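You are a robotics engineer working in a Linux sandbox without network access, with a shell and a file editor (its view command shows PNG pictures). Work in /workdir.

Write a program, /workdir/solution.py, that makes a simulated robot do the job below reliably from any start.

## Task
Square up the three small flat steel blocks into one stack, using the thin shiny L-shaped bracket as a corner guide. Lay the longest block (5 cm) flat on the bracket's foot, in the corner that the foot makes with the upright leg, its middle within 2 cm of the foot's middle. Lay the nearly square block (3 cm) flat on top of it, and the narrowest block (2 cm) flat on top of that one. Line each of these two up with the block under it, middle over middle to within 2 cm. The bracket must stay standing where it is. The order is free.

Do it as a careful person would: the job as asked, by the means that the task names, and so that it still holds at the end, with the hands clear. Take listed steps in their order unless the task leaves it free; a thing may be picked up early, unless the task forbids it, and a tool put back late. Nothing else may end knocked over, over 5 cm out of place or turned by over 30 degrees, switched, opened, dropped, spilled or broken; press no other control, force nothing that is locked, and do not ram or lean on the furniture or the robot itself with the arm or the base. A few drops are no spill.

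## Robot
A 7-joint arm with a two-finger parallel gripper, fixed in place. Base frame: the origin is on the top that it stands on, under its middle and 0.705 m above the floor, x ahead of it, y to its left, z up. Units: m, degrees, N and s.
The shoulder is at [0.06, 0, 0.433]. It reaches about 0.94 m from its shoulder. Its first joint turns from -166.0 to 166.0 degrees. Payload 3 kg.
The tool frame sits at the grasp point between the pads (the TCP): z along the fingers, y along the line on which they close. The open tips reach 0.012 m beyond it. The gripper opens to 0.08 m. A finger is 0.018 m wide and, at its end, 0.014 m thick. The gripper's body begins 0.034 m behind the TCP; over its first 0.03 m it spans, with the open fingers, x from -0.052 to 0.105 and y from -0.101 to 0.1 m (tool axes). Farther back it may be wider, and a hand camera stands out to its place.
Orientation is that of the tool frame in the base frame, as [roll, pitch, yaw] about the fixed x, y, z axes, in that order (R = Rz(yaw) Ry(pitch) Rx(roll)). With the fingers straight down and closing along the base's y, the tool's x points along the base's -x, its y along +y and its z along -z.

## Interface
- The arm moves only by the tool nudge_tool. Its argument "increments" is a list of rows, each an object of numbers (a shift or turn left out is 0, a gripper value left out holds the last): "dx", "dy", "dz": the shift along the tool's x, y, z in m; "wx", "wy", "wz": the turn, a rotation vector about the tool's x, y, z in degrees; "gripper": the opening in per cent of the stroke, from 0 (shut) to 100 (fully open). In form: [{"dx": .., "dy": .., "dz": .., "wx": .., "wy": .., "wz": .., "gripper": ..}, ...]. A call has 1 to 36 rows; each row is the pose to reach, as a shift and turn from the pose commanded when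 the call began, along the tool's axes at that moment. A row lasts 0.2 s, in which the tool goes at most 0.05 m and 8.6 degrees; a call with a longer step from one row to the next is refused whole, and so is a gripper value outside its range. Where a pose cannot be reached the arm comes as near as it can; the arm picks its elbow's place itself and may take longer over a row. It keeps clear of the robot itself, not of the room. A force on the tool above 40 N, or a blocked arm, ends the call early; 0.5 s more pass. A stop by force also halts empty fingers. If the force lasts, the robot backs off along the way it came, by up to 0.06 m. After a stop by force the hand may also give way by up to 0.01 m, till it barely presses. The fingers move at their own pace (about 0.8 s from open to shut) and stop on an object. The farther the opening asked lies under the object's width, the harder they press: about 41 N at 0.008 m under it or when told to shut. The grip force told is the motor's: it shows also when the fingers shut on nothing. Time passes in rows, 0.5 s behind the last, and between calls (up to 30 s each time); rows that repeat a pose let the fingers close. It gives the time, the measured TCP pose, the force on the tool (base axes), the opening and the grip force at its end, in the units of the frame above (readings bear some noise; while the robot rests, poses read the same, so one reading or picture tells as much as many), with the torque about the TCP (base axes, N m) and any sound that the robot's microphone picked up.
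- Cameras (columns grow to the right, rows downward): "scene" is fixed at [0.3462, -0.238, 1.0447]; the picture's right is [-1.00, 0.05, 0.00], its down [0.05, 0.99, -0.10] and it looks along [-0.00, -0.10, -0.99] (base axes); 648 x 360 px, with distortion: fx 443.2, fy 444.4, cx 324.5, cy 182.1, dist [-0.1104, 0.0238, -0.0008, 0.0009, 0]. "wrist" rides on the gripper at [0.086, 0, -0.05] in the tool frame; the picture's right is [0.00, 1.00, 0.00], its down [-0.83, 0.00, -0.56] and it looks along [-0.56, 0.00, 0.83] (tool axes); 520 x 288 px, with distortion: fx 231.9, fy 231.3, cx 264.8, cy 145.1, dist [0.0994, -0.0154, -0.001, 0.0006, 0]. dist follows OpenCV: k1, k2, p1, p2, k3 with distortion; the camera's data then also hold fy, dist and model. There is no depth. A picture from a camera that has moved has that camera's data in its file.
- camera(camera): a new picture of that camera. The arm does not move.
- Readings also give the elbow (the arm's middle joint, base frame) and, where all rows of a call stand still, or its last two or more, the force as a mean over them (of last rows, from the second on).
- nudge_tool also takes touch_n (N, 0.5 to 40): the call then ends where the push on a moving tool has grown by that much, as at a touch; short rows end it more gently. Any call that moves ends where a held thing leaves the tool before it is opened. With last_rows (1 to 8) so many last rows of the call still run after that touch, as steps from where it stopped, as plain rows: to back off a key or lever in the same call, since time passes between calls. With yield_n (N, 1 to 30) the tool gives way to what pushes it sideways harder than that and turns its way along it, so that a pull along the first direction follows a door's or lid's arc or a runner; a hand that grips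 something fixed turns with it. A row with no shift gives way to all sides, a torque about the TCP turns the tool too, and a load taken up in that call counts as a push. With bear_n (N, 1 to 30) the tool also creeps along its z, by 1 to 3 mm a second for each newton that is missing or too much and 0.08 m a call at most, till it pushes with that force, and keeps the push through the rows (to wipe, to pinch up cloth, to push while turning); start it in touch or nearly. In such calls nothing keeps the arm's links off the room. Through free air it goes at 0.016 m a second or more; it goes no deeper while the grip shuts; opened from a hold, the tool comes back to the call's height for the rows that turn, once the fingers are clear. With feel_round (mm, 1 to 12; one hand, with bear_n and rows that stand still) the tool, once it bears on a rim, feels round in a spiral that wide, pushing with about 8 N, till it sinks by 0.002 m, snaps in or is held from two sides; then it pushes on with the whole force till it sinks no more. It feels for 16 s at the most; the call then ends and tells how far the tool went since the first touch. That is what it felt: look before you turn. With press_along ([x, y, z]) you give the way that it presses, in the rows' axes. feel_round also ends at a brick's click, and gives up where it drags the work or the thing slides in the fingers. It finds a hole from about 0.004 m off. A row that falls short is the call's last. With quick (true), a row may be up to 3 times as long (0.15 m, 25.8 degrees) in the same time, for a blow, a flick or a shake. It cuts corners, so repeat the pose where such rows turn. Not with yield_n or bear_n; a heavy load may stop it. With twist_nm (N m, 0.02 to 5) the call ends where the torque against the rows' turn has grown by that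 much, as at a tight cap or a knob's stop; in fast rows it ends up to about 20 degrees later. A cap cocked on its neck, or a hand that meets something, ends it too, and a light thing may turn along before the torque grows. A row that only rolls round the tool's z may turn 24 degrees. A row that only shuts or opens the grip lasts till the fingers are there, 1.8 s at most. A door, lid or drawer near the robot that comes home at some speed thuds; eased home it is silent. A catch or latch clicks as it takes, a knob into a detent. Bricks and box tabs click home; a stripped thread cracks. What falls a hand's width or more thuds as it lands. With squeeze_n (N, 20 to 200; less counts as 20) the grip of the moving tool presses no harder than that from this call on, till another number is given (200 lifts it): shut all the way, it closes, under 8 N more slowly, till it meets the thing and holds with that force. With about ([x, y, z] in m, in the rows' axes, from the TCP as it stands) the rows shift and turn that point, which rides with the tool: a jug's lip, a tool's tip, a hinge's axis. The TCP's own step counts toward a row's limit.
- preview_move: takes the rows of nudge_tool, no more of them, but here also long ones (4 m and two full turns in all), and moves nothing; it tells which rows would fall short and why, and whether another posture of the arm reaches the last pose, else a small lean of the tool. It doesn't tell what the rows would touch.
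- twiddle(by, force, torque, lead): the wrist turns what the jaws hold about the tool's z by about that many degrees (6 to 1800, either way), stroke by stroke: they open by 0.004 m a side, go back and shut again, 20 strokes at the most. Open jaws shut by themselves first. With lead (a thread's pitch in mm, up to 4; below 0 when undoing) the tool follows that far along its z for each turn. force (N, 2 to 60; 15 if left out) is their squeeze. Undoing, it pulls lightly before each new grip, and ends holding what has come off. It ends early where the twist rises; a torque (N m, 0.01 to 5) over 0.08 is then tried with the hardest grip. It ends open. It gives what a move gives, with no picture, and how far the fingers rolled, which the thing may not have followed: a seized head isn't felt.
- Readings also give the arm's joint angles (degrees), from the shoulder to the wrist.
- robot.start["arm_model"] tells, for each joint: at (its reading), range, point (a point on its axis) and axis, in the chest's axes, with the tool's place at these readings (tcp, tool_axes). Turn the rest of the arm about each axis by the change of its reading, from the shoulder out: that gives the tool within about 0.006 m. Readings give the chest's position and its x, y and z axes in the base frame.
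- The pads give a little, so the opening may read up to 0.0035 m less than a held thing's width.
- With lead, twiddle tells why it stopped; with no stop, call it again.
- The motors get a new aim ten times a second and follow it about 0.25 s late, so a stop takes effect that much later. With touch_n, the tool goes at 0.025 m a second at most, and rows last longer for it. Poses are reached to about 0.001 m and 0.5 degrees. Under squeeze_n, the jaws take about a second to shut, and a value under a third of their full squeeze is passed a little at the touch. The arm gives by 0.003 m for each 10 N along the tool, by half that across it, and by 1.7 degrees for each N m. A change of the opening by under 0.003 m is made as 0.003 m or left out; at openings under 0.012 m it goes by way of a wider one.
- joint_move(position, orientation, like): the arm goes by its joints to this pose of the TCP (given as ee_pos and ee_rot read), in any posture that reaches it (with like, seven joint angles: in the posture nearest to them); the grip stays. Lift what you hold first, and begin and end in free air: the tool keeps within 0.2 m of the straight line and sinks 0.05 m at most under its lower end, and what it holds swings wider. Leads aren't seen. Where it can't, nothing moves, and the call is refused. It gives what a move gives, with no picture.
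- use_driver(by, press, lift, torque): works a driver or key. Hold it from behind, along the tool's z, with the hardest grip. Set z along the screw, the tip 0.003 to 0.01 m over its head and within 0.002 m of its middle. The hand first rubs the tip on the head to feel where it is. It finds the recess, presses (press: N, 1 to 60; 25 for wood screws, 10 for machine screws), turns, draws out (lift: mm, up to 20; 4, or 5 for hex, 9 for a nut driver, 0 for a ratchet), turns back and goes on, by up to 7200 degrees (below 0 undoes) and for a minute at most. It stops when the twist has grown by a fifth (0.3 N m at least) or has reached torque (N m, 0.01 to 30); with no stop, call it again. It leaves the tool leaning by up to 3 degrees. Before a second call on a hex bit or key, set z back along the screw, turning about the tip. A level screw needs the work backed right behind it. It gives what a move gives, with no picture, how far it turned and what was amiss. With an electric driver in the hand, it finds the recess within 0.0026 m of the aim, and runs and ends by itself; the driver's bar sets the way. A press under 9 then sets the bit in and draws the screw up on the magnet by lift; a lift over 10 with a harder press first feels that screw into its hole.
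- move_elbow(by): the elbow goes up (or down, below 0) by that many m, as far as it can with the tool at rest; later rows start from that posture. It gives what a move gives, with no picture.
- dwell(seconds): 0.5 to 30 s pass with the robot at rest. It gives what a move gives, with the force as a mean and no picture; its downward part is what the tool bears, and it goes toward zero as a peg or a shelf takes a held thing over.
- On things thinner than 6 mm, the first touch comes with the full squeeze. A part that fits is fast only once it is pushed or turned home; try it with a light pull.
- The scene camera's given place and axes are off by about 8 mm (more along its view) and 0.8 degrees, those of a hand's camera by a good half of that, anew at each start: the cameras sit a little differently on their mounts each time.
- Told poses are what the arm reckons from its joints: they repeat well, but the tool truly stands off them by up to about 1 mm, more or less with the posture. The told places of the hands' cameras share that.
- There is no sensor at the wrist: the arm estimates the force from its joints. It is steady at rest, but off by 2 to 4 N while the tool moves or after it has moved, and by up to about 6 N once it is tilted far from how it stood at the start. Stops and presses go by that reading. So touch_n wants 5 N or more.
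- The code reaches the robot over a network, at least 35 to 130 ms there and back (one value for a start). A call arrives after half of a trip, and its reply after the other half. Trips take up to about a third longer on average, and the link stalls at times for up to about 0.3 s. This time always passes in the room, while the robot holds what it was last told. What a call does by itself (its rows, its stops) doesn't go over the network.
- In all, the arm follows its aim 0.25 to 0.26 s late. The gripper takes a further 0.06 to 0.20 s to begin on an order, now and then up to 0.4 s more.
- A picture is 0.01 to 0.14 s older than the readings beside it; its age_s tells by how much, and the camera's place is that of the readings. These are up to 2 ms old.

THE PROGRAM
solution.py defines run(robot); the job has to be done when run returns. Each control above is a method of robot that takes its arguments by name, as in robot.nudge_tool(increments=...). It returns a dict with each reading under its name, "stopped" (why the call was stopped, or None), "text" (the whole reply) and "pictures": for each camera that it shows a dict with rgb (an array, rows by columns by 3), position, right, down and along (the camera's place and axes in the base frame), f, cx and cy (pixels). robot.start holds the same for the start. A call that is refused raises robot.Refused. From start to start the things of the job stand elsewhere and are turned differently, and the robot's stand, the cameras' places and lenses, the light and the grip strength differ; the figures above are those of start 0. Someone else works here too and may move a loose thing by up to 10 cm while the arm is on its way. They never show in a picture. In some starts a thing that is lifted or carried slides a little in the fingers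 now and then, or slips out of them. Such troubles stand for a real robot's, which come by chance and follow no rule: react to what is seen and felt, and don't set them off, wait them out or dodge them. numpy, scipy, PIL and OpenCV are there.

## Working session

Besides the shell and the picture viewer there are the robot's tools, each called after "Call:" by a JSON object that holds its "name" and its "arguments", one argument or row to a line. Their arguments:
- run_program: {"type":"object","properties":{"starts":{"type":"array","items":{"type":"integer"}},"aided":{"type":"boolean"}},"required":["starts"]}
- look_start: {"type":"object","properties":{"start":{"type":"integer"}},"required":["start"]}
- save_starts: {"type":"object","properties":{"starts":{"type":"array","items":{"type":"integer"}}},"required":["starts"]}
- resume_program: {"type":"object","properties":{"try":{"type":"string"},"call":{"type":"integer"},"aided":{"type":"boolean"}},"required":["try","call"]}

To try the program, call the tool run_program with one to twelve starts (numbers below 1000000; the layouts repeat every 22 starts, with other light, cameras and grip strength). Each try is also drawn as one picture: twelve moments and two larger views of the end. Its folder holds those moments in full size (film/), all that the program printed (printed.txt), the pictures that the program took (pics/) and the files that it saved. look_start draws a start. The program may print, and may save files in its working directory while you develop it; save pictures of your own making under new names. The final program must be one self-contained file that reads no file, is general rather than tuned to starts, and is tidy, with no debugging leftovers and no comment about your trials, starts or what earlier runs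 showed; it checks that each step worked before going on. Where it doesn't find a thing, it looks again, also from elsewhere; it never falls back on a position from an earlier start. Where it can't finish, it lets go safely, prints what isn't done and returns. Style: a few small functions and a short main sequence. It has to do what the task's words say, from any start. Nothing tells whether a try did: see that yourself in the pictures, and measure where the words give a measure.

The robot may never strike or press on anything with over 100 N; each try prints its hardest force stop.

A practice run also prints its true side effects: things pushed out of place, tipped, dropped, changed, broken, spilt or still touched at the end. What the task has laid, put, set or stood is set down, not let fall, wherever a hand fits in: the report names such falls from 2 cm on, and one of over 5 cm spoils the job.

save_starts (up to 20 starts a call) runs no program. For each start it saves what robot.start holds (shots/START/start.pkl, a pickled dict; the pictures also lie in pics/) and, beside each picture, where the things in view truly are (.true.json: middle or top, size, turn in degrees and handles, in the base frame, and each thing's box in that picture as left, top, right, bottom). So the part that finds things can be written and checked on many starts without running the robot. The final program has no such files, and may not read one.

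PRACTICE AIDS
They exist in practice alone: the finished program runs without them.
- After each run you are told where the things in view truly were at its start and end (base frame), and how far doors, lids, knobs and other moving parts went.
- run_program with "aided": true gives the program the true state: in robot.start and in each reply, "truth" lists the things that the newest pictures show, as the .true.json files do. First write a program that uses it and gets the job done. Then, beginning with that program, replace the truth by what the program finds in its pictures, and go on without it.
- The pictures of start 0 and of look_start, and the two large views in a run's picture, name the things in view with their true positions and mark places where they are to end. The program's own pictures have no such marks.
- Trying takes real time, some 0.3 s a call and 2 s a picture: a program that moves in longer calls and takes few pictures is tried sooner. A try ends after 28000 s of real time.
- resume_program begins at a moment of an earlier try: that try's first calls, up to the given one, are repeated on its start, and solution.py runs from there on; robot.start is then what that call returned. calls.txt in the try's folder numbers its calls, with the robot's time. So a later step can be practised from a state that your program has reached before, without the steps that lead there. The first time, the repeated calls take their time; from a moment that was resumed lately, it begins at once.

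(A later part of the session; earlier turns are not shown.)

```bash
cd /workdir && sed -n 305,732p solution.py
```

```text
        flat = (points[..., 0] + 1j * points[..., 1]) / np.maximum(points[..., 2], 0.01)
        square = np.minimum(np.abs(flat) ** 2, 2.5)
        k1, k2, p1, p2 = self.lens[:4]
        flat = flat * (1 + k1 * square + k2 * square ** 2) + 2 * square * (p2 + 1j * p1) + flat ** 2 * (p2 - 1j * p1)
        (fx, _, cx), (_, fy, cy) = self.matrix[:2]
        return fx * flat.real + cx + 1j * (fy * flat.imag + cy)

    def ground(self, pixels, z):
        """Where the rays through the pixels come down to a height."""
        flat = cv2.undistortPoints(np.c_[pixels.real, pixels.imag][:, None], self.matrix, self.lens)[:, 0]
        rays = np.c_[flat, np.ones(len(flat))] @ self.pose[:3, :3].T
        return self.pose[:3, 3] + rays * ((z - self.pose[2, 3]) / np.minimum(rays[:, 2], -0.01))[:, None]

    @staticmethod
    def read(image, pixels, order=0):
        return ndimage.map_coordinates(image, [pixels.imag, pixels.real], order=order)

    def silhouette(self, pose, parts, grow=0):
        """The mask of convex parts, each given by its corners."""
        mask = np.zeros(self.known.shape, np.uint8)
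        for pixels in self.project(apply(np.linalg.inv(self.pose) @ pose, np.array(parts))):
            cv2.fillConvexPoly(mask, cv2.convexHull(np.int32(np.c_[pixels.real, pixels.imag].round())), 1)
        return cv2.dilate(mask, np.ones((2 * grow + 1, 2 * grow + 1))) > 0

    def without(self, pose, parts, grow=2):
        """The view with what the parts cover left out."""
        view = copy.copy(self)
        view.known = self.known & ~self.silhouette(pose, parts, grow)
        return view

    def without_glare(self):
        """The view with the overexposed parts, where no edge can show, left out."""
        view = copy.copy(self)
        view.known = self.known & (cv2.erode(self.rgb.min(2), np.ones((5, 5))) < 245)
        return view

    def outline(self, shape, poses, step=1):
        """Pixels and normals of a shape's edge points at poses in the camera's frame, and what each point counts."""
        points, tangents = shape.points[::step], shape.tangents[::step]
        pixels = self.project(apply(poses, points))
        along = self.project(apply(poses, points + 1e-4 * tangents)) - pixels
        depth = shape.crossing(np.linalg.inv(poses)[:, None, :3, 3], points, -2e-4)
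        length = np.abs(along) / np.abs(along).max(1, keepdims=True)
        return pixels, 1j * np.exp(1j * np.angle(along)), length * np.select([depth > 9, depth > 1], [1, 0.3])

    def nearest_edges(self, pixels, normals, reach):
        """The offset along each normal of the best edge of that direction, and its merit from 0 to 1."""
        offsets = np.arange(-reach - 0.5, reach + 0.6, 0.5)
        spots = pixels[..., None] + normals[..., None] * offsets
        profile = self.read(self.strength, spots, 1)
        before, peak, after = profile[..., :-2], profile[..., 1:-1], profile[..., 2:]
        agree = (self.read(self.doubled, spots[..., 1:-1]) * normals[..., None].conj() ** 2).real
        merit = (peak >= np.maximum(before, after)) * np.clip(4 * agree - 2.4, 0, 1)
        merit = merit * np.clip(peak / self.floor - 0.7, 0, 1)
        best = (merit * peak ** 0.3 * np.exp(-(offsets[1:-1] / reach) ** 2)).argmax(-1)[..., None]
        exact = offsets[1:-1] + 0.25 * (after - before) / np.maximum(2 * peak - before - after, 1e-6)
        return np.take_along_axis(exact, best, -1)[..., 0], np.take_along_axis(merit, best, -1)[..., 0]

    def guesses(self, shape, rest=np.eye(4)):
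        """Poses, level with the resting one, that lay an edge of the shape on a line of the picture, the best first."""
        lines = self.lines[(np.abs(self.lines @ [1, -1]) > 6) & self.read(self.known, self.lines.mean(1))]
        found, folds, edges = [np.zeros((1, 3))], 2 if shape in BLOCKS else 1, apply(rest, shape.edges)
        for a, b in edges[np.isclose(edges[:, 0, 2], edges[:, 1, 2]) & (len(lines) > 0)]:
            p, q = (self.ground(lines.ravel(), a[2]) @ [1, 1j, 0]).reshape(-1, 2).T
            a, b = a @ [1, 1j, 0], b @ [1, 1j, 0]
            fits = (np.abs(q - p) > 0.25 * abs(b - a)) & (np.abs(q - p) < abs(b - a) + 0.008)
            for p, q in ((p[fits], q[fits]), (q[fits], p[fits])):
                spin = np.exp(1j * np.angle((q - p) / (b - a)))
                for part in (0, 0.5, 1):
                    centre = p + part * (q - p) - spin * (a + part * (b - a))
                    found.append(np.c_[centre.real, centre.imag, np.angle(spin ** folds) / folds])
        found = np.concatenate(found)
        found = found[np.unique(np.round(found / [0.002, 0.002, 0.05]), axis=0, return_index=True)[1]]
        poses = screw(found @ np.eye(6)[[0, 1, 5]]) @ rest
        pixels, normals, weights = self.outline(shape, np.linalg.inv(self.pose) @ poses, 2)
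        field = ndimage.gaussian_filter(self.doubled * np.clip(self.strength / self.floor - 0.7, 0, 1), 1.2)
        agree = np.clip(2 * (self.read(field * self.known, pixels) * normals.conj() ** 2).real, -0.5, 1)
        return poses[np.argsort(-(agree * weights).sum(1) / weights.sum(1))]


def fit(shape, views, poses, spread, mount_spread=np.zeros(6), reaches=(5, 4, 3, 2, 2)):
    """Moves each pose, and the camera on its mount, within the spreads till the outline lies on the edges."""
    spread = np.r_[spread, mount_spread]
    probes = np.r_[np.zeros((1, 12)), 0.01 * np.diag(spread)[spread > 0]]
    state, unit = np.zeros((len(poses), len(probes) - 1)), np.eye(len(probes) - 1)
    for reach in reaches:
        motion = 100 * state @ probes[1:] + probes[:, None]
        matrix, vector = unit, -state
        for view in views:
            seen = np.linalg.inv(view.pose @ screw(motion[..., 6:])) @ poses @ screw(motion[..., :6])
            pixels, normals, weights = view.outline(shape, seen[0])
            offsets, merit = view.nearest_edges(pixels, normals, reach)
            slopes = 100 * ((view.project(apply(seen[1:], shape.points)) - pixels) * normals.conj()).real
            weights = 0.2 * weights * merit * view.read(view.known, pixels) / (1 + (2 * offsets / reach) ** 2)
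            matrix = matrix + np.einsum("inp,jnp->nij", slopes * weights, slopes)
            vector = vector + np.einsum("inp,np->ni", slopes * weights, offsets)
        state = state + np.linalg.solve(matrix, vector[..., None])[..., 0]
    motion = 100 * state @ probes[1:]
    return poses @ screw(motion[:, :6]), screw(motion[:, 6:])


def rate(shape, views, poses, mounts=np.eye(4)):
    """The share of the outline that lies on edges, the share of it that is in view, and the length of that."""
    found = shown = whole = 0
    for view in views:
        pixels, normals, weights = view.outline(shape, np.linalg.inv(view.pose @ mounts) @ poses)
        visible, merit = weights * view.read(view.known, pixels), view.nearest_edges(pixels, normals, 1.5)[1]
        found, shown, whole = found + (merit * visible).sum(1), shown + visible.sum(1), whole + weights.sum(1)
    return found / (len(views) + shown), shown / whole, shown


def refit(shape, views, pose, reach, spread=FLAT, mount_spread=np.zeros(6), **options):
    """The best founded pose within reach of the given one, its support, and the camera's shift on its mount."""
    steps = [np.arange(-far, far + 1e-6, 0.004) for far in reach]
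    starts = pose @ np.array([shift(x, y) for x, y in itertools.product(*steps)])
    poses, mounts = fit(shape, views, starts, spread, mount_spread, **options)
    best = np.argmax(rate(shape, views, poses, mounts)[0] - 10 * apart(poses, pose))
    support = rate(shape, [view.without_glare() for view in views], poses, mounts)[0]
    return poses[best], support[best], mounts[best]


def distinct(poses, count):
    """The first few poses that differ from each other."""
    kept = []
    for pose in poses[:20 * count]:
        if len(kept) < count and all(apart(pose, other) > 0.005 or pose[:2, 0] @ other[:2, 0] < 0.98 for other in kept):
            kept.append(pose)
    return np.reshape(kept, (-1, 4, 4))


def sightings(view, shapes, slack=0.0, count=25):
    """The things that a picture shows on the table; where outlines overlap, the best founded one counts."""
    rivals = []
    for shape in shapes:
        poses, _ = fit(shape, [view], distinct(view.guesses(shape), count), FLAT + [0, 0, slack, 0, 0, 0])
        for pose, support, shown, length in zip(poses, *rate(shape, [view], poses)):
            if support > 0.55 and shown > 0.5:
                ring = view.silhouette(pose, shape.corners, 12) & ~view.silhouette(pose, shape.corners, 5)
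                bare = (view.bare * view.known)[ring].sum() / (1 + view.known[ring].sum())
                trust = support - 0.3 * (1 - bare) - (bare < 0.5)
                rivals.append(((support - 0.5) * length * bare, Sighting(shape, pose, trust, shown)))
    found, taken = [], np.zeros(view.known.shape, bool)
    for _, rival in sorted(rivals, key=lambda rival: -rival[0]):
        mask = view.silhouette(rival.pose, rival.shape.corners)
        if rival.trust > 0.4 and taken[mask].mean() < 0.4:
            found.append(rival._replace(pose=at_height(rival.pose, 0)))
            taken |= mask
    return found


def locate(block, views, spot, solids):
    """The best founded pose of a block near a spot, however it lies beside or on the solids, and its support."""
    heights = {0, 0.005, *(round(apply(pose, shape.corners[-1])[:, 2].max(), 3) for shape, pose in solids.items())}
    rests = [shift(z=height) for height in heights if height < 0.04]
    rests.append(shift(0, THICK / 2, WIDTH / 2) @ turn("x", 90))
    rests.append(shift(-THICK / 2, 0, block.boxes[0, 1, 0]) @ turn("y", 90))
    starts = [view.guesses(block, rest) for view in views for rest in rests]
    starts = np.concatenate([distinct(poses[apart(poses, shift(*spot)) < 0.09], 5) for poses in starts])
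    poses, _ = fit(block, views, np.r_[starts, [shift(*spot)]], FREE, reaches=(7, 5, 4, 3, 2, 2))
    support, shown, _ = rate(block, views, poses)
    core = apply(poses, 0.5 * (block.points + [0, 0, THICK / 2]))
    for shape, pose in solids.items():
        support[gap_to(shape.boxes, apply(np.linalg.inv(pose), core)) == 0] = 0
    support[(core[..., 2].min(1) < 0) | (shown < 0.4)] = 0
    pose = max(poses[support.argmax()] @ SIDES, key=lambda side: side[2, 2])
    if np.abs(apply(pose, block.corners[0][::2])[:, 2]).max() < 0.002:
        pose = shift(*pose[:2, 3]) @ turn("z", yaw_of(pose))
    return pose, support.max()


def borders(views, spots):
    """Long lines at table height, such as its edge, the plainest first; as poses whose x points toward the spots."""
    ends = np.concatenate([view.ground(view.lines.ravel(), 0).reshape(-1, 2, 3)[np.abs(view.lines @ [1, -1]) > 40]
                           for view in views if len(view.lines)]) @ [1, 1j, 0]
    weights, found = np.minimum(np.abs(ends @ [1, -1]), 0.3) ** 2, []
    for a, b in [*ends, *ends[:, ::-1]]:
        inward = np.exp(1j * np.angle(1j * (a - b)))
        support = weights[np.abs(((ends - a) / inward).real).max(1) < 0.005].sum()
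        if support > 0.25 and ((np.dot(spots, [1, 1j]) - a) / inward).real.min() > -0.01:
            found.append((support, shift(a.real, a.imag) @ turn("z", np.angle(inward, deg=True))))
    return [pose for _, pose in sorted(found, key=lambda line: -line[0])]


def number_shown(views, pose):
    """Above 0 where a block's top face shows its engraved number, below 0 where it shows none."""
    x, y = np.mgrid[-0.004:0.004:17j, -0.012:0.012:49j].reshape(2, -1)
    evidence = 0
    for view in views:
        seen = np.linalg.inv(view.pose) @ pose
        pixels = view.project(apply(seen, np.c_[x, y, np.full(len(x), THICK)]))
        facing = -seen[:3, 2] @ seen[:3, 3] / np.linalg.norm(seen[:3, 3])
        if facing > 0.25 and view.read(view.known, pixels).all():
            detail = np.abs(view.read(cv2.Laplacian(view.tone.mean(2), -1), pixels, 1)) + 1e-4
            contrast = np.log(detail[np.abs(y) < 0.005].mean() / detail[np.abs(y) > 0.008].mean())
            evidence += facing * np.clip(contrast - facing * 0.7, -0.5, 0.5)
    return evidence


# ---------------------------------------------------------------- the hand

Grasp = namedtuple("Grasp", "hold entry rest span cost")
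FINGER = Shape("finger",
               [[-0.009, 0, -0.012], [0.009, 0.014, 0.012]], [[-0.011, 0.004, -0.034], [0.011, 0.027, -0.012]])
PALM = Shape("palm",
             [[-0.022, -0.101, -0.07], [0.022, 0.101, -0.034]], [[-0.032, -0.101, -0.15], [0.032, 0.101, -0.07]],
             [[-0.052, -0.017, -0.08], [-0.022, 0.017, -0.042]], [[0.022, -0.015, -0.095], [0.106, 0.015, -0.05]])
SKIN = np.array([*itertools.product((-0.025, 0.025), np.linspace(-0.11, 0.11, 9), [-0.032]),
                 *itertools.product((-0.045, 0.045), (-0.11, -0.04, 0.04, 0.11), (-0.075, -0.11)),
                 *itertools.product((-0.06, 0.11), (-0.02, 0.02), [-0.042]),
                 *itertools.product([0], (-0.05, -0.03, 0.03, 0.05), [0.008])])  # points just outside the hand
PLINTH = np.array([[[-0.2, -0.16, 0], [0.143, 0.216, 0.1]]])  # the arm keeps its hand out of this box about its foot


def grasps(block, upright):
    """Ways to grasp a block, given how far its numbered face looks up (from -1 to 1).

    hold, entry: the tool in the block's frame, once shut and before. rest: the pose to set the block on the table in,
    as flat as the hand can lean, or on edge as a step to turn it over. span: the width held. cost: how odd the way is.
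    """
    rows, offsets = [], {0: 0, -0.2: 0.3, 0.2: 0.3, -0.48: 5, 0.48: 5}
    kinds = [(SIDES[0], 0, 0)] + (upright < 0.7) * [(SIDES[1], 85, 10 * (upright > -0.7)), (SIDES[1], 0, 20)]
    for (side, swing, extra), across, lean, offset, skew in itertools.product(
            kinds, (0, 1), range(-80, 81, 10), offsets, (0, -15, 15)):
        length, span = 2 * block.boxes[0, 1, [across, 1 - across]]
        tips = 0.012 * np.cos(np.radians(lean)) + 0.009 * abs(np.sin(np.radians(lean)))
        hold = side @ turn("z", 90 * across) @ tool_pose([offset * length, 0, tips + 0.001], 0, lean)
        entry = frame(hold[:3, 3], (turn("z", skew) @ hold)[:3, :3])
        final = lean - np.copysign(swing, lean) if swing else np.clip(lean, -30, 40)
        rest = tool_pose([0, 0, 0], 0, final) @ np.linalg.inv(hold)
        corners = apply(rest, block.corners[0])
        rest = shift(*-corners.mean(0)[:2], -corners[:, 2].min()) @ rest
        cost = (max(abs(lean), abs(final)) - 20) ** 2 / 400 + 0.7 * (lean < 0) + offsets[offset] + 0.1 * abs(skew)
        if apply(rest @ hold, np.concatenate(PALM.corners))[:, 2].min() > 0.003:
            rows.append((hold, entry, rest, span, cost + across + extra))
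    return Grasp(*map(np.array, zip(*rows)))


def clutter(views, points):
    """From 0 to 1: how steadily the pictures show something other than a bare surface at the points."""
    shown = covered = np.zeros(points.shape[:-1])
    for view in views:
        pixels = view.project(apply(np.linalg.inv(view.pose), points))
        known = view.read(view.known, pixels)
        shown, covered = shown + known, covered + known * (1 - view.read(view.bare, pixels))
    return ((covered + 0.2) / (shown + 0.5)) ** 4


# ---------------------------------------------------------------- looking

def outlines(count):
    """The shapes that the bracket may show after so many blocks were stacked on it."""
    return [BRACKET, STACKS[count]] if count else [BRACKET]


class Bench:
    """Finds the things with the cameras and keeps track of where they are."""

    def __init__(self, arm):
        self.arm = arm
        self.eye = np.linalg.inv(arm.pose) @ View(arm.robot.start["pictures"]["wrist"]).pose
        self.mount = None  # the wrist camera's true pose in its told one
        self.places, self.traces = {}, {}  # poses of things that were found; spots where the others may be
        self.views, self.table = [], [np.zeros(2)]  # pictures of the bench; spots known to be on the table
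        self.limits = dict.fromkeys(BLOCKS, 0.002)  # how far from its seat a block counts as stacked
        self.tumbled = set()  # blocks that may not lie flat with their number up
        self.load = {}  # while the bracket is looked for: the blocks that lay on it, with their poses in its frame
        self.disturbed = False  # whether the stack needs another look

    def seat(self, block):
        return self.places[BRACKET] @ SEATS[BLOCKS.index(block)]

    def lies_well(self, block):
        if block not in self.places or BRACKET not in self.places:
            return False
        offsets = apply(self.places[block] @ FLIPS - self.seat(block), block.corners[0])
        return np.linalg.norm(offsets, axis=2).max(1).min() < self.limits[block]

    def stacked(self):
        return list(itertools.takewhile(self.lies_well, BLOCKS))

    def height(self, block):
        """How far a block is raised from lying flat on the table, in steps of 2 mm."""
        return max(0, round(((self.places[block] @ shift(z=THICK / 2))[2, 3] - THICK / 2) / 0.002))

    def lose(self, shape):
        self.traces[shape] = self.places.pop(shape)[:2, 3]

    def release(self, block, pose, flat):
        """Notes where a block has left the hand; unless it was laid flat, it may have ended up in any stance."""
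        self.places[block] = pose
        self.tumbled.discard(block)
        if not flat:
            self.tumbled.add(block)
            self.lose(block)

    def photograph(self):
        picture = self.arm.robot.camera(camera="wrist")["pictures"]["wrist"]
        view = View(picture, np.eye(4) if self.mount is None else self.mount)
        finger = np.concatenate(FINGER.corners) + [0, self.arm.reply["width"] / 2, 0]
        return view.without(self.arm.pose, [finger, finger * [1, -1, 1]], 5)

    def look_at(self, spot, height, heading):
        """A picture of a spot on the table, with the hand as near to the heading as the arm allows."""
        turns, leans = np.array(list(itertools.product(range(-180, 180, 20), (0, 20, 35, -15)))).T
        poses = np.array([tool_pose([0, 0, height], heading + extra, lean) for extra, lean in zip(turns, leans)])
        eyes = poses @ self.eye
        poses[:, :2, 3] = spot - eyes[:, :2, 3] + eyes[:, :2, 2] * (eyes[:, 2, 3] / eyes[:, 2, 2])[:, None]
        reached = self.arm.chain.postures(poses)[1]
        if not reached.any():
            raise Setback("a spot is out of the camera's reach")
        cost = np.abs(turns) + 1.5 * np.abs(leans - 5) + 30 * self.arm.reluctance(poses)
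        self.arm.travel(poses[reached][cost[reached].argmin()])
        return self.photograph()

    def circle(self, sides):
        """Pictures of the bracket from several sides, each aimed at a spot in its frame."""
        bracket = self.places[BRACKET]
        return [self.look_at((bracket @ shift(*aim))[:2, 3], HOVER, yaw_of(bracket) + side) for side, aim in sides]

    def past_leg(self, view):
        return view.without(self.places[BRACKET], BRACKET.corners[1:])

    def note(self, view):
        """Takes in the things that a picture shows on the table."""
        slack, loose = 0.004 * (self.mount is None), BLOCKS[len(self.stacked()) + len(self.load):]
        if BRACKET not in self.places:
            found = sightings(view, [*outlines(len(self.load)), *loose], slack)
            self.believe(view, [seen._replace(shape=BRACKET) for seen in found if seen.shape not in BLOCKS])
        while BRACKET in self.places and self.load:
            block, pose = self.load.popitem()
            self.places[block] = self.places[BRACKET] @ pose
        for shape, pose in self.places.items():
            if shape is BRACKET or self.height(shape) > 0:
                view = view.without(pose, shape.corners)
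        self.believe(view, sightings(view, loose, slack))
        self.keep(view)

    def believe(self, view, found):
        """Clear sightings become places, doubtful ones traces to follow up."""
        for shape in {seen.shape: None for seen in found}:
            seen = max((seen for seen in found if seen.shape is shape), key=lambda seen: seen.trust + seen.shown)
            x, y, depth = (np.linalg.inv(view.pose) @ seen.pose)[:3, 3]
            rivals = [other for other, pose in self.places.items()
                      if other is not shape and apart(pose, seen.pose) < 0.02]
            clear = seen.trust > 0.66 and seen.shown > 0.9 and np.hypot(x, y) < 0.75 * depth < 0.3
            if clear and BRACKET not in rivals and (shape is BRACKET or not self.tumbled):
                for other in rivals:
                    self.lose(other)
                self.places[shape] = seen.pose
            elif seen.trust > 0.6 and not rivals and shape not in self.places and depth < 0.5:
                self.traces.setdefault(shape, seen.pose[:2, 3])

    def keep(self, view):
        """Keeps a picture as evidence of what else stands on the table."""
        for shape, pose in self.places.items():
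            view = view.without(pose, shape.corners, 8)
        self.views.append(view)

    def follow(self, shape):
        """Looks at a thing's trace, from one side after another, until it is found."""
        spot, heading, views = self.traces.pop(shape), heading_of(self.arm.pose), []
        for side in (0,) if self.mount is None else (0, 90, 180, 270):
            with contextlib.suppress(Setback):
                views.append(self.look_at(spot, HOVER if side else HIGH, heading + side))
                self.note(views[-1])
            if shape in self.places:
                return
        if len(views) > 1 and BRACKET in self.places:
            self.inspect(shape, [self.past_leg(view) for view in views], spot)

    def inspect(self, block, views, spot):
        """Finds how a block has come to lie, and on which side its number is."""
        pose, support = locate(block, views, spot, self.places)
        if support > 0.7:
            pose = max(pose @ SIDES, key=lambda side: number_shown(views, side) + 0.3 * side[2, 2])
            self.places[block] = pose
            self.tumbled = self.tumbled - {block} if pose[2, 2] > 0.999 else self.tumbled | {block}

    def likely_spots(self):
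        """Spots and heights to look from: what the scene camera suggests, then ever wider around the known things."""
        scene = View(self.arm.robot.camera(camera="scene")["pictures"]["scene"])
        hints = sorted(sightings(scene, [BRACKET, *BLOCKS], count=100), key=lambda seen: -seen.trust)
        for rank, seen in enumerate(hints):
            if seen.trust > 0.55 and all(apart(seen.pose, pose) > 0.03 for pose in self.places.values()):
                yield seen.pose[:2, 3], HIGH if rank < 2 else CLEAR
        anchors = self.table[1:] + [pose[:2, 3] for pose in self.places.values() or [seen.pose for seen in hints[:3]]]
        grid = np.mgrid[-0.9:0.9:0.13, -0.9:0.9:0.13].reshape(2, -1).T
        distance = np.linalg.norm(grid[:, None] - np.reshape(anchors, (-1, 2)), axis=2).min(1, initial=1)
        for spot in grid[np.argsort(distance)[:(distance < 0.2).sum()]]:
            yield spot, HIGH

    def find(self, shapes):
        """Follows the traces and looks at one likely spot after another; tells whether the things were found."""
        spots, followed, heading = self.likely_spots(), [], heading_of(self.arm.pose)
        while missing := [shape for shape in shapes if shape not in self.places]:
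            shape = next((shape for shape in missing if shape in self.traces), None)
            with contextlib.suppress(Setback):
                if shape and sum(np.linalg.norm(spot - self.traces[shape]) < 0.03 for spot in followed) > 1:
                    del self.traces[shape]
                elif shape:
                    followed.append(self.traces[shape])
                    self.follow(shape)
                elif look := next(spots, None):
                    self.note(self.look_at(*look, heading))
                    heading += 110 * all(shape not in self.places for shape in missing)
                else:
                    return False
        return True

    def place_bracket(self, pose, support):
        """Takes over a fit of the bracket; after a poor one, it has to be looked for again."""
        if support < 0.55:
            self.load = {block: np.linalg.inv(self.places[BRACKET]) @ self.places[block] for block in self.stacked()}
            for shape in [BRACKET, *self.load]:
                self.lose(shape)
            raise Setback("the bracket is not where it was")
        self.places[BRACKET] = pose

    def calibrate(self):
        """Finds how the wrist camera sits on its mount, and the bracket's exact place, from all four sides."""
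        views = self.circle([(0, (0, 0.05)), (90, (0.05, 0)), (180, (0, 0.05)), (270, (0.05, 0))])
        pose, support, mount = refit(BRACKET, views, self.places[BRACKET], (0.008, 0.008), FLAT,
                                     [0.004] * 3 + [0.008] * 3, reaches=(16, 13, 10, 8, 6, 4, 3, 2, 2))
        self.place_bracket(pose, support)
        self.mount = mount
        for view in self.views + views:
            view.pose = view.pose @ mount
        for view in views:
```

Call:
{"name": "run_program", "arguments": {
  "starts": [400,401,402,403,404,405,406,407,408,409,410]
}}

```text
start 400: the program ran to its end; ended at 257 s after 158 calls; force stops 0; side effects: none; picture: runs/031_start400/film.png
truly, at the start (base frame, m): 50 mm gauge block middle [0.59, -0.111, 0.005], turned -155.0 degrees; angle bracket middle [0.768, -0.022, 0.03], turned 145.0 degrees; 30 mm gauge block middle [0.617, -0.046, 0.005], turned 19.0 degrees; 20 mm gauge block middle [0.335, -0.063, 0.005], turned 98.0 degrees; turntable switch middle [0.786, 0.208, 0.039], slid to 0.0 (shut 0.0, open 0.018); lens shutter middle [0.376, 0.307, 0.037], slid to 0.0 (shut 0.0, open 0.034); scanner power key middle [0.211, 0.198, 0.07], slid to -0.0 (shut 0.0, open 0.002); scanning turntable middle [0.72, 0.315, 0.015], turned 0.0 degrees; turntable plate middle [0.72, 0.33, 0.037], turned to 0.0 degrees (shut 0.0, open 360.0); scanner scan key middle [0.211, 0.238, 0.07], slid to -0.0 (shut 0.0, open 0.002)
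truly, at the end (base frame, m): 50 mm gauge block middle [0.77, -0.023, 0.007], turned 145.0 degrees; angle bracket middle [0.769, -0.022, 0.03], turned 145.0 degrees; 30 mm gauge block middle [0.772, -0.023, 0.016], turned 145.0 degrees; 20 mm gauge block middle [0.772, -0.024, 0.025], turned -34.0 degrees; primed door hinge half middle [0.91, 0.22, 0.029], turned 20.0 degrees; scanning turntable middle [0.72, 0.315, 0.015], turned 0.0 degrees; turntable plate middle [0.72, 0.33, 0.037], turned to 0.0 degrees (shut 0.0, open 360.0)
truly, parts that move: turntable switch slides from 0 (shut) to 18 (open) mm: 0 at the start, 0 to 0 on the way, 0 at the end; lens shutter slides from 0 (shut) to 34 (open) mm: 0 at the start, 0 to 0 on the way, 0 at the end; scanner power key slides from 0 (shut) to 2 (open) mm: -0 at the start, -0 to -0 on the way, -0 at the end; turntable plate turns from 0 (shut) to 360 (open) degrees: 0 at the start, 0 to 0 on the way, 0 at the end; scanner scan key slides from 0 (shut) to 2 (open) mm: -0 at the start, -0 to -0 on the way, -0 at the end; battery latch turns from 0 (shut) to 90 (open) degrees: 0 at the start, 0 to 0 on the way, 0 at the end
Setback: a block slipped out of the fingers

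start 401: the program ran to its end; ended at 222 s after 126 calls; force stops 0; side effects: none; picture: runs/031_start401/film.png
truly, at the start (base frame, m): 50 mm gauge block middle [0.777, -0.116, 0.005], turned -164.0 degrees; angle bracket middle [0.771, 0.111, 0.03], turned 110.0 degrees; 30 mm gauge block middle [0.655, 0.109, 0.005], turned 72.0 degrees; 20 mm gauge block middle [0.415, -0.057, 0.005], turned 7.0 degrees; battery latch middle [0.256, 0.405, 0.106], turned to 0.0 degrees (shut 0.0, open 90.0); battery pack middle [0.256, 0.425, 0.084], turned 0.0 degrees; scanner scan key middle [0.261, 0.238, 0.07], slid to -0.0 (shut 0.0, open 0.002); red scanner panel middle [0.301, 0.32, 0.05], turned 0.0 degrees; scanner power key middle [0.261, 0.198, 0.07], slid to -0.0 (shut 0.0, open 0.002); lens shutter middle [0.426, 0.307, 0.037], slid to 0.0 (shut 0.0, open 0.034); battery pack middle [0.202, 0.65, 0.047], turned 0.0 degrees; battery charger middle [0.22, 0.65, 0.02], turned 0.0 degrees; calibration block middle [0.47, 0.67, 0.045], turned 8.0 degrees; bright steel bracket middle [0.6, 0.56, 0.02], turned 0.0 degrees
truly, at the end (base frame, m): 50 mm gauge block middle [0.773, 0.107, 0.007], turned 110.0 degrees; angle bracket middle [0.772, 0.109, 0.03], turned 110.0 degrees; 30 mm gauge block middle [0.773, 0.105, 0.016], turned -72.0 degrees; 20 mm gauge block middle [0.773, 0.105, 0.025], turned 110.0 degrees; turntable switch middle [0.836, 0.208, 0.039], slid to 0.0 (shut 0.0, open 0.018); turntable plate middle [0.77, 0.33, 0.037], turned to 0.0 degrees (shut 0.0, open 360.0); scanning turntable middle [0.77, 0.315, 0.015], turned 0.0 degrees; cast bearing flange middle [0.97, 0.36, 0.025], turned 0.0 degrees; lab beaker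 middle [0.85, 0.52, 0.048], turned 0.0 degrees; lens shutter middle [0.426, 0.307, 0.037], slid to 0.0 (shut 0.0, open 0.034); microfibre cloth middle [1.177, 0.248, 0.003], its own corners [[1.077, 0.145, 0.003], [1.274, 0.146, 0.003], [1.274, 0.344, 0.003], [1.077, 0.343, 0.004]], 100% lying open; door latch housing middle [0.988, 0.498, 0.026], turned -15.0 degrees
truly, parts that move: battery latch turns from 0 (shut) to 90 (open) degrees: 0 at the start, 0 to 0 on the way, 0 at the end; scanner scan key slides from 0 (shut) to 2 (open) mm: -0 at the start, -0 to -0 on the way, -0 at the end; scanner power key slides from 0 (shut) to 2 (open) mm: -0 at the start, -0 to -0 on the way, -0 at the end; lens shutter slides from 0 (shut) to 34 (open) mm: 0 at the start, 0 to 0 on the way, 0 at the end; turntable switch slides from 0 (shut) to 18 (open) mm: 0 at the start, 0 to 0 on the way, 0 at the end; turntable plate turns from 0 (shut) to 360 (open) degrees: 0 at the start, 0 to 0 on the way, 0 at the end
Setback: the 5 cm block is not where it was

start 402: the program ran to its end; ended at 316 s after 197 calls; force stops 0; side effects: none; picture: runs/031_start402/film.png
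truly, at the start (base frame, m): 50 mm gauge block middle [0.82, 0.002, 0.005], turned 66.0 degrees; angle bracket middle [0.566, 0.009, 0.03], turned 162.0 degrees; 30 mm gauge block middle [0.65, -0.122, 0.005], turned -6.0 degrees; 20 mm gauge block middle [0.404, -0.093, 0.005], turned 118.0 degrees; lens shutter middle [0.426, 0.307, 0.037], slid to 0.0 (shut 0.0, open 0.034); red scanner panel middle [0.301, 0.32, 0.05], turned 0.0 degrees; scanner scan key middle [0.261, 0.238, 0.07], slid to -0.0 (shut 0.0, open 0.002); scanner power key middle [0.261, 0.198, 0.07], slid to -0.0 (shut 0.0, open 0.002); turntable plate middle [0.77, 0.33, 0.037], turned to 0.0 degrees (shut 0.0, open 360.0); scanning turntable middle [0.77, 0.315, 0.015], turned 0.0 degrees; turntable switch middle [0.836, 0.208, 0.039], slid to 0.0 (shut 0.0, open 0.018); bright steel bracket middle [0.6, 0.56, 0.02], turned 0.0 degrees
truly, at the end (base frame, m): 50 mm gauge block middle [0.568, 0.008, 0.007], turned -19.0 degrees; angle bracket middle [0.566, 0.009, 0.03], turned 162.0 degrees; 30 mm gauge block middle [0.569, 0.008, 0.016], turned 162.0 degrees; 20 mm gauge block middle [0.568, 0.008, 0.025], turned -19.0 degrees; lens shutter middle [0.426, 0.307, 0.037], slid to 0.0 (shut 0.0, open 0.034); scanner power key middle [0.261, 0.198, 0.07], slid to -0.0 (shut 0.0, open 0.002); turntable switch middle [0.836, 0.208, 0.039], slid to 0.0 (shut 0.0, open 0.018); scanner scan key middle [0.261, 0.238, 0.07], slid to -0.0 (shut 0.0, open 0.002); scanning turntable middle [0.77, 0.315, 0.015], turned 0.0 degrees; turntable plate middle [0.77, 0.33, 0.037], turned to 0.0 degrees (shut 0.0, open 360.0); red scanner panel middle [0.301, 0.32, 0.05], turned 0.0 degrees
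truly, parts that move: lens shutter slides from 0 (shut) to 34 (open) mm: 0 at the start, 0 to 0 on the way, 0 at the end; scanner scan key slides from 0 (shut) to 2 (open) mm: -0 at the start, -0 to -0 on the way, -0 at the end; scanner power key slides from 0 (shut) to 2 (open) mm: -0 at the start, -0 to -0 on the way, -0 at the end; turntable plate turns from 0 (shut) to 360 (open) degrees: 0 at the start, 0 to 0 on the way, 0 at the end; turntable switch slides from 0 (shut) to 18 (open) mm: 0 at the start, 0 to 0 on the way, 0 at the end
Setback: a block slipped out of the fingers

start 403: the program ran to its end; ended at 240 s after 140 calls; force stops 0; side effects: none; picture: runs/031_start403/film.png
truly, at the start (base frame, m): 50 mm gauge block middle [0.776, -0.069, 0.005], turned 31.0 degrees; angle bracket middle [0.656, 0.117, 0.03], turned 33.0 degrees; 30 mm gauge block middle [0.296, 0.01, 0.005], turned 117.0 degrees; 20 mm gauge block middle [0.417, -0.096, 0.005], turned -76.0 degrees; turntable switch middle [0.786, 0.208, 0.039], slid to 0.0 (shut 0.0, open 0.018); lens shutter middle [0.376, 0.307, 0.037], slid to 0.0 (shut 0.0, open 0.034); scanning turntable middle [0.72, 0.315, 0.015], turned 0.0 degrees; turntable plate middle [0.72, 0.33, 0.037], turned to 0.0 degrees (shut 0.0, open 360.0)
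truly, at the end (base frame, m): 50 mm gauge block middle [0.652, 0.115, 0.007], turned 33.0 degrees; angle bracket middle [0.654, 0.116, 0.03], turned 33.0 degrees; 30 mm gauge block middle [0.651, 0.115, 0.016], turned -147.0 degrees; 20 mm gauge block middle [0.651, 0.115, 0.025], turned -148.0 degrees; turntable switch middle [0.786, 0.208, 0.039], slid to 0.0 (shut 0.0, open 0.018); scanning turntable middle [0.72, 0.315, 0.015], turned 0.0 degrees; turntable plate middle [0.72, 0.33, 0.037], turned to 0.0 degrees (shut 0.0, open 360.0); primed door hinge half middle [0.91, 0.22, 0.029], turned 20.0 degrees; cast bearing flange middle [0.92, 0.36, 0.025], turned 0.0 degrees; lens shutter middle [0.376, 0.307, 0.037], slid to 0.0 (shut 0.0, open 0.034)
truly, parts that move: turntable switch slides from 0 (shut) to 18 (open) mm: 0 at the start, 0 to 0 on the way, 0 at the end; lens shutter slides from 0 (shut) to 34 (open) mm: 0 at the start, 0 to 0 on the way, 0 at the end; turntable plate turns from 0 (shut) to 360 (open) degrees: 0 at the start, 0 to 0 on the way, 0 at the end; battery latch turns from 0 (shut) to 90 (open) degrees: 0 at the start, 0 to 0 on the way, 0 at the end; scanner power key slides from 0 (shut) to 2 (open) mm: -0 at the start, -0 to -0 on the way, -0 at the end; scanner scan key slides from 0 (shut) to 2 (open) mm: -0 at the start, -0 to -0 on the way, -0 at the end

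start 404: the program ran to its end; ended at 334 s after 183 calls; force stops 0; side effects: none; picture: runs/031_start404/film.png
truly, at the start (base frame, m): 50 mm gauge block middle [0.612, 0.554, 0.005], turned 135.0 degrees; angle bracket middle [0.511, 0.512, 0.03], turned 146.0 degrees; 30 mm gauge block middle [0.168, 0.291, 0.005], turned -45.0 degrees; 20 mm gauge block middle [0.205, 0.252, 0.005], turned -178.0 degrees
truly, at the end (base frame, m): 50 mm gauge block middle [0.513, 0.511, 0.007], turned -34.0 degrees; angle bracket middle [0.511, 0.511, 0.03], turned 146.0 degrees; 30 mm gauge block middle [0.513, 0.51, 0.016], turned 145.0 degrees; 20 mm gauge block middle [0.515, 0.51, 0.025], turned -35.0 degrees; turntable switch middle [0.409, 0.703, 0.039], slid to 0.0 (shut 0.0, open 0.018); primed door hinge half middle [0.489, 0.799, 0.029], turned 65.0 degrees; scanning turntable middle [0.287, 0.732, 0.015], turned 45.0 degrees; turntable plate middle [0.276, 0.742, 0.037], turned to 0.0 degrees (shut 0.0, open 360.0); cast bearing flange middle [0.396, 0.905, 0.025], turned 45.0 degrees
truly, parts that move: scanner power key slides from 0 (shut) to 2 (open) mm: -0 at the start, -0 to -0 on the way, -0 at the end; scanner scan key slides from 0 (shut) to 2 (open) mm: -0 at the start, -0 to -0 on the way, -0 at the end; lens shutter slides from 0 (shut) to 34 (open) mm: 0 at the start, 0 to 0 on the way, 0 at the end; battery latch turns from 0 (shut) to 90 (open) degrees: 0 at the start, 0 to 0 on the way, 0 at the end; turntable switch slides from 0 (shut) to 18 (open) mm: 0 at the start, 0 to 0 on the way, 0 at the end; turntable plate turns from 0 (shut) to 360 (open) degrees: 0 at the start, 0 to 0 on the way, 0 at the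 end
Setback: the 3 cm block is not where it was
Setback: a block slipped out of the fingers

start 405: the program ran to its end; ended at 648 s after 349 calls; force stops 0; side effects: none; picture: runs/031_start405/film.png
truly, at the start (base frame, m): 50 mm gauge block middle [0.828, -0.114, 0.005], turned 131.0 degrees; angle bracket middle [0.621, -0.002, 0.03], turned 40.0 degrees; 30 mm gauge block middle [0.284, 0.032, 0.005], turned -147.0 degrees; 20 mm gauge block middle [0.553, -0.027, 0.005], turned -50.0 degrees; lens shutter middle [0.376, 0.307, 0.037], slid to 0.0 (shut 0.0, open 0.034); red scanner panel middle [0.251, 0.32, 0.05], turned 0.0 degrees; scanner scan key middle [0.211, 0.238, 0.07], slid to -0.0 (shut 0.0, open 0.002); scanner power key middle [0.211, 0.198, 0.07], slid to -0.0 (shut 0.0, open 0.002); bright steel bracket middle [0.55, 0.56, 0.02], turned 0.0 degrees; turntable plate middle [0.72, 0.33, 0.037], turned to 0.0 degrees (shut 0.0, open 360.0); calibration block middle [0.42, 0.67, 0.045], turned 8.0 degrees; scanning turntable middle [0.72, 0.315, 0.015], turned 0.0 degrees; matting spray trigger middle [0.53, 0.699, 0.18], turned to -0.0 degrees (shut 0.0, open 20.0); battery pack middle [0.152, 0.65, 0.047], turned 0.0 degrees; battery charger middle [0.17, 0.65, 0.02], turned 0.0 degrees
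truly, at the end (base frame, m): 50 mm gauge block middle [0.62, -0.003, 0.007], turned 39.0 degrees; angle bracket middle [0.621, -0.002, 0.03], turned 40.0 degrees; 30 mm gauge block middle [0.619, -0.004, 0.016], turned -140.0 degrees; 20 mm gauge block middle [0.618, -0.004, 0.025], turned 40.0 degrees; turntable switch middle [0.786, 0.208, 0.039], slid to 0.0 (shut 0.0, open 0.018); scanning turntable middle [0.72, 0.315, 0.015], turned 0.0 degrees; turntable plate middle [0.72, 0.33, 0.037], turned to 0.0 degrees (shut 0.0, open 360.0); primed door hinge half middle [0.91, 0.22, 0.029], turned 20.0 degrees
truly, parts that move: lens shutter slides from 0 (shut) to 34 (open) mm: 0 at the start, 0 to 0 on the way, 0 at the end; scanner scan key slides from 0 (shut) to 2 (open) mm: -0 at the start, -0 to -0 on the way, -0 at the end; scanner power key slides from 0 (shut) to 2 (open) mm: -0 at the start, -0 to -0 on the way, -0 at the end; turntable plate turns from 0 (shut) to 360 (open) degrees: 0 at the start, 0 to 0 on the way, 0 at the end; matting spray trigger turns from 0 (shut) to 20 (open) degrees: -0 at the start, -0 to -0 on the way, -0 at the end; turntable switch slides from 0 (shut) to 18 (open) mm: 0 at the start, 0 to 0 on the way, 0 at the end; battery latch turns from 0 (shut) to 90 (open) degrees: 0 at the start, 0 to 0 on the way, 0 at the end
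Setback: a block slipped out of the fingers
Setback: a block slipped out of the fingers
Setback: a block slipped out of the fingers
Setback: nothing bears the 2 cm block
Setback: a block slipped out of the fingers
Setback: a block slipped out of the fingers

start 406: the program ran to its end; ended at 85 s after 75 calls; force stops 0; side effects: none; picture: runs/031_start406/film.png
truly, at the start (base frame, m): 50 mm gauge block middle [0.879, 0.004, 0.005], turned 111.0 degrees; angle bracket middle [0.735, 0.101, 0.03], turned 86.0 degrees; 30 mm gauge block middle [0.609, -0.084, 0.005], turned 158.0 degrees; 20 mm gauge block middle [0.511, 0.002, 0.005], turned -112.0 degrees
truly, at the end (base frame, m): 50 mm gauge block middle [0.956, 0.046, 0.005], turned 111.0 degrees; 30 mm gauge block middle [0.609, -0.084, 0.005], turned 158.0 degrees; 20 mm gauge block middle [0.511, 0.002, 0.005], turned -112.0 degrees; primed door hinge half middle [0.91, 0.22, 0.029], turned 20.0 degrees; turntable switch middle [0.786, 0.208, 0.039], slid to 0.0 (shut 0.0, open 0.018); microfibre cloth middle [1.127, 0.248, 0.003], its own corners [[1.027, 0.145, 0.003], [1.224, 0.146, 0.003], [1.224, 0.344, 0.003], [1.027, 0.343, 0.004]], 100% lying open; cast bearing flange middle [0.92, 0.36, 0.025], turned 0.0 degrees; scanning turntable middle [0.72, 0.315, 0.015], turned 0.0 degrees; turntable plate middle [0.72, 0.33, 0.037], turned to 0.0 degrees (shut 0.0, open 360.0)
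truly, parts that move: turntable switch slides from 0 (shut) to 18 (open) mm: 0 at the start, 0 to 0 on the way, 0 at the end; turntable plate turns from 0 (shut) to 360 (open) degrees: 0 at the start, 0 to 0 on the way, 0 at the end; lens shutter slides from 0 (shut) to 34 (open) mm: 0 at the start, 0 to 0 on the way, 0 at the end
Setback: the 5 cm block is not where it was
Setback: there is no way to move the 5 cm block
Setback: there is no way to move the 5 cm block
Setback: there is no way to move the 5 cm block
Setback: there is no way to move the 5 cm block
Setback: there is no way to move the 5 cm block
Setback: there is no way to move the 5 cm block
Setback: there is no way to move the 5 cm block
Setback: there is no way to move the 5 cm block
Setback: there is no way to move the 5 cm block
Setback: there is no way to move the 5 cm block
Setback: there is no way to move the 5 cm block
Setback: there is no way to move the 5 cm block
Setback: there is no way to move the 5 cm block
Setback: there is no way to move the 5 cm block
Setback: there is no way to move the 5 cm block
Not done: the 5 cm block is not on the stack.
Not done: the 3 cm block is not on the stack.
Not done: the 2 cm block is not on the stack.

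start 407: the program ran to its end; ended at 221 s after 133 calls; force stops 0; side effects: none; picture: runs/031_start407/film.png
truly, at the start (base frame, m): 50 mm gauge block middle [0.758, 0.08, 0.005], turned -89.0 degrees; angle bracket middle [0.405, -0.051, 0.03], turned -92.0 degrees; 30 mm gauge block middle [0.29, -0.06, 0.005], turned 45.0 degrees; 20 mm gauge block middle [0.361, 0.092, 0.005], turned 87.0 degrees
truly, at the end (base frame, m): 50 mm gauge block middle [0.405, -0.049, 0.007], turned -92.0 degrees; angle bracket middle [0.405, -0.051, 0.03], turned -92.0 degrees; 30 mm gauge block middle [0.405, -0.048, 0.016], turned -92.0 degrees; 20 mm gauge block middle [0.405, -0.048, 0.025], turned 88.0 degrees; scanner power key middle [0.211, 0.198, 0.07], slid to -0.0 (shut 0.0, open 0.002); scanner scan key middle [0.211, 0.238, 0.07], slid to -0.0 (shut 0.0, open 0.002); lens shutter middle [0.376, 0.307, 0.037], slid to 0.0 (shut 0.0, open 0.034); red scanner panel middle [0.251, 0.32, 0.05], turned 0.0 degrees
truly, parts that move: scanner power key slides from 0 (shut) to 2 (open) mm: -0 at the start, -0 to -0 on the way, -0 at the end; scanner scan key slides from 0 (shut) to 2 (open) mm: -0 at the start, -0 to -0 on the way, -0 at the end; lens shutter slides from 0 (shut) to 34 (open) mm: 0 at the start, 0 to 0 on the way, 0 at the end; battery latch turns from 0 (shut) to 90 (open) degrees: 0 at the start, 0 to 0 on the way, 0 at the end; turntable switch slides from 0 (shut) to 18 (open) mm: 0 at the start, 0 to 0 on the way, 0 at the end; turntable plate turns from 0 (shut) to 360 (open) degrees: 0 at the start, 0 to 0 on the way, 0 at the end
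Setback: the 5 cm block is not where it was

start 408: the program ran to its end; ended at 196 s after 112 calls; force stops 0; side effects: none; picture: runs/031_start408/film.png
truly, at the start (base frame, m): 50 mm gauge block middle [0.707, -0.02, 0.005], turned -129.0 degrees; angle bracket middle [0.597, 0.112, 0.03], turned 96.0 degrees; 30 mm gauge block middle [0.457, -0.067, 0.005], turned 47.0 degrees; 20 mm gauge block middle [0.631, -0.044, 0.005], turned -98.0 degrees; lens shutter middle [0.426, 0.307, 0.037], slid to 0.0 (shut 0.0, open 0.034); red scanner panel middle [0.301, 0.32, 0.05], turned 0.0 degrees; scanner scan key middle [0.261, 0.238, 0.07], slid to -0.0 (shut 0.0, open 0.002); scanner power key middle [0.261, 0.198, 0.07], slid to -0.0 (shut 0.0, open 0.002); turntable plate middle [0.77, 0.33, 0.037], turned to 0.0 degrees (shut 0.0, open 360.0); scanning turntable middle [0.77, 0.315, 0.015], turned 0.0 degrees; turntable switch middle [0.836, 0.208, 0.039], slid to 0.0 (shut 0.0, open 0.018); bright steel bracket middle [0.6, 0.56, 0.02], turned 0.0 degrees
truly, at the end (base frame, m): 50 mm gauge block middle [0.598, 0.108, 0.007], turned -84.0 degrees; angle bracket middle [0.597, 0.11, 0.03], turned 96.0 degrees; 30 mm gauge block middle [0.598, 0.106, 0.016], turned -84.0 degrees; 20 mm gauge block middle [0.597, 0.105, 0.025], turned -84.0 degrees; turntable switch middle [0.836, 0.208, 0.039], slid to 0.0 (shut 0.0, open 0.018); turntable plate middle [0.77, 0.33, 0.037], turned to 0.0 degrees (shut 0.0, open 360.0); scanning turntable middle [0.77, 0.315, 0.015], turned 0.0 degrees; lens shutter middle [0.426, 0.307, 0.037], slid to 0.0 (shut 0.0, open 0.034); red scanner panel middle [0.301, 0.32, 0.05], turned 0.0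 degrees; scanner power key middle [0.261, 0.198, 0.07], slid to -0.0 (shut 0.0, open 0.002); scanner scan key middle [0.261, 0.238, 0.07], slid to -0.0 (shut 0.0, open 0.002)
truly, parts that move: lens shutter slides from 0 (shut) to 34 (open) mm: 0 at the start, 0 to 0 on the way, 0 at the end; scanner scan key slides from 0 (shut) to 2 (open) mm: -0 at the start, -0 to -0 on the way, -0 at the end; scanner power key slides from 0 (shut) to 2 (open) mm: -0 at the start, -0 to -0 on the way, -0 at the end; turntable plate turns from 0 (shut) to 360 (open) degrees: 0 at the start, 0 to 0 on the way, 0 at the end; turntable switch slides from 0 (shut) to 18 (open) mm: 0 at the start, 0 to 0 on the way, 0 at the end

start 409: the program ran to its end; ended at 585 s after 364 calls; force stops 0; side effects: none; picture: runs/031_start409/film.png
truly, at the start (base frame, m): 50 mm gauge block middle [0.879, 0.083, 0.005], turned 32.0 degrees; angle bracket middle [0.769, 0.047, 0.03], turned -147.0 degrees; 30 mm gauge block middle [0.421, 0.105, 0.005], turned 87.0 degrees; 20 mm gauge block middle [0.572, 0.078, 0.005], turned -126.0 degrees
truly, at the end (base frame, m): 50 mm gauge block middle [0.771, 0.048, 0.007], turned 33.0 degrees; angle bracket middle [0.769, 0.047, 0.03], turned -147.0 degrees; 30 mm gauge block middle [0.771, 0.047, 0.016], turned -147.0 degrees; 20 mm gauge block middle [0.772, 0.047, 0.025], turned -147.0 degrees; turntable switch middle [0.986, 0.208, 0.039], slid to 0.0 (shut 0.0, open 0.018); scanning turntable middle [0.92, 0.315, 0.015], turned 0.0 degrees; turntable plate middle [0.92, 0.33, 0.037], turned to 0.0 degrees (shut 0.0, open 360.0); red scanner panel middle [0.451, 0.32, 0.05], turned 0.0 degrees; primed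 door hinge half middle [1.11, 0.22, 0.029], turned 20.0 degrees
truly, parts that move: scanner power key slides from 0 (shut) to 2 (open) mm: -0 at the start, -0 to -0 on the way, -0 at the end; scanner scan key slides from 0 (shut) to 2 (open) mm: -0 at the start, -0 to -0 on the way, -0 at the end; lens shutter slides from 0 (shut) to 34 (open) mm: 0 at the start, 0 to 0 on the way, 0 at the end; battery latch turns from 0 (shut) to 90 (open) degrees: 0 at the start, 0 to 0 on the way, 0 at the end; turntable switch slides from 0 (shut) to 18 (open) mm: 0 at the start, 0 to 0 on the way, 0 at the end; turntable plate turns from 0 (shut) to 360 (open) degrees: 0 at the start, 0 to 0 on the way, 0 at the end
Setback: a block slipped out of the fingers
Setback: a move was refused: it found no way there; nothing moved
Setback: a move was refused: it found no way there; nothing moved
Setback: a move was refused: it found no way there; nothing moved
Setback: a move was refused: it found no way there; nothing moved
Setback: a move was refused: it found no way there; nothing moved
Setback: a move was refused: it found no way there; nothing moved
Setback: a move was refused: it found no way there; nothing moved
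Setback: a block slipped out of the fingers
Setback: a block slipped out of the fingers

start 410: the program ran to its end; ended at 197 s after 112 calls; force stops 0; side effects: none; picture: runs/031_start410/film.png
truly, at the start (base frame, m): 50 mm gauge block middle [0.624, -0.112, 0.005], turned 162.0 degrees; angle bracket middle [0.708, -0.094, 0.03], turned 164.0 degrees; 30 mm gauge block middle [0.619, 0.041, 0.005], turned 18.0 degrees; 20 mm gauge block middle [0.378, -0.081, 0.005], turned -157.0 degrees
truly, at the end (base frame, m): 50 mm gauge block middle [0.712, -0.095, 0.007], turned 164.0 degrees; angle bracket middle [0.71, -0.094, 0.03], turned 164.0 degrees; 30 mm gauge block middle [0.713, -0.095, 0.016], turned 163.0 degrees; 20 mm gauge block middle [0.713, -0.095, 0.025], turned -16.0 degrees; turntable switch middle [0.786, 0.208, 0.039], slid to 0.0 (shut 0.0, open 0.018); primed door hinge half middle [0.91, 0.22, 0.029], turned 20.0 degrees; scanning turntable middle [0.72, 0.315, 0.015], turned 0.0 degrees; turntable plate middle [0.72, 0.33, 0.037], turned to 0.0 degrees (shut 0.0, open 360.0)
truly, parts that move: scanner power key slides from 0 (shut) to 2 (open) mm: -0 at the start, -0 to -0 on the way, -0 at the end; scanner scan key slides from 0 (shut) to 2 (open) mm: -0 at the start, -0 to -0 on the way, -0 at the end; lens shutter slides from 0 (shut) to 34 (open) mm: 0 at the start, 0 to 0 on the way, 0 at the end; turntable switch slides from 0 (shut) to 18 (open) mm: 0 at the start, 0 to 0 on the way, 0 at the end; turntable plate turns from 0 (shut) to 360 (open) degrees: 0 at the start, 0 to 0 on the way, 0 at the end
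```

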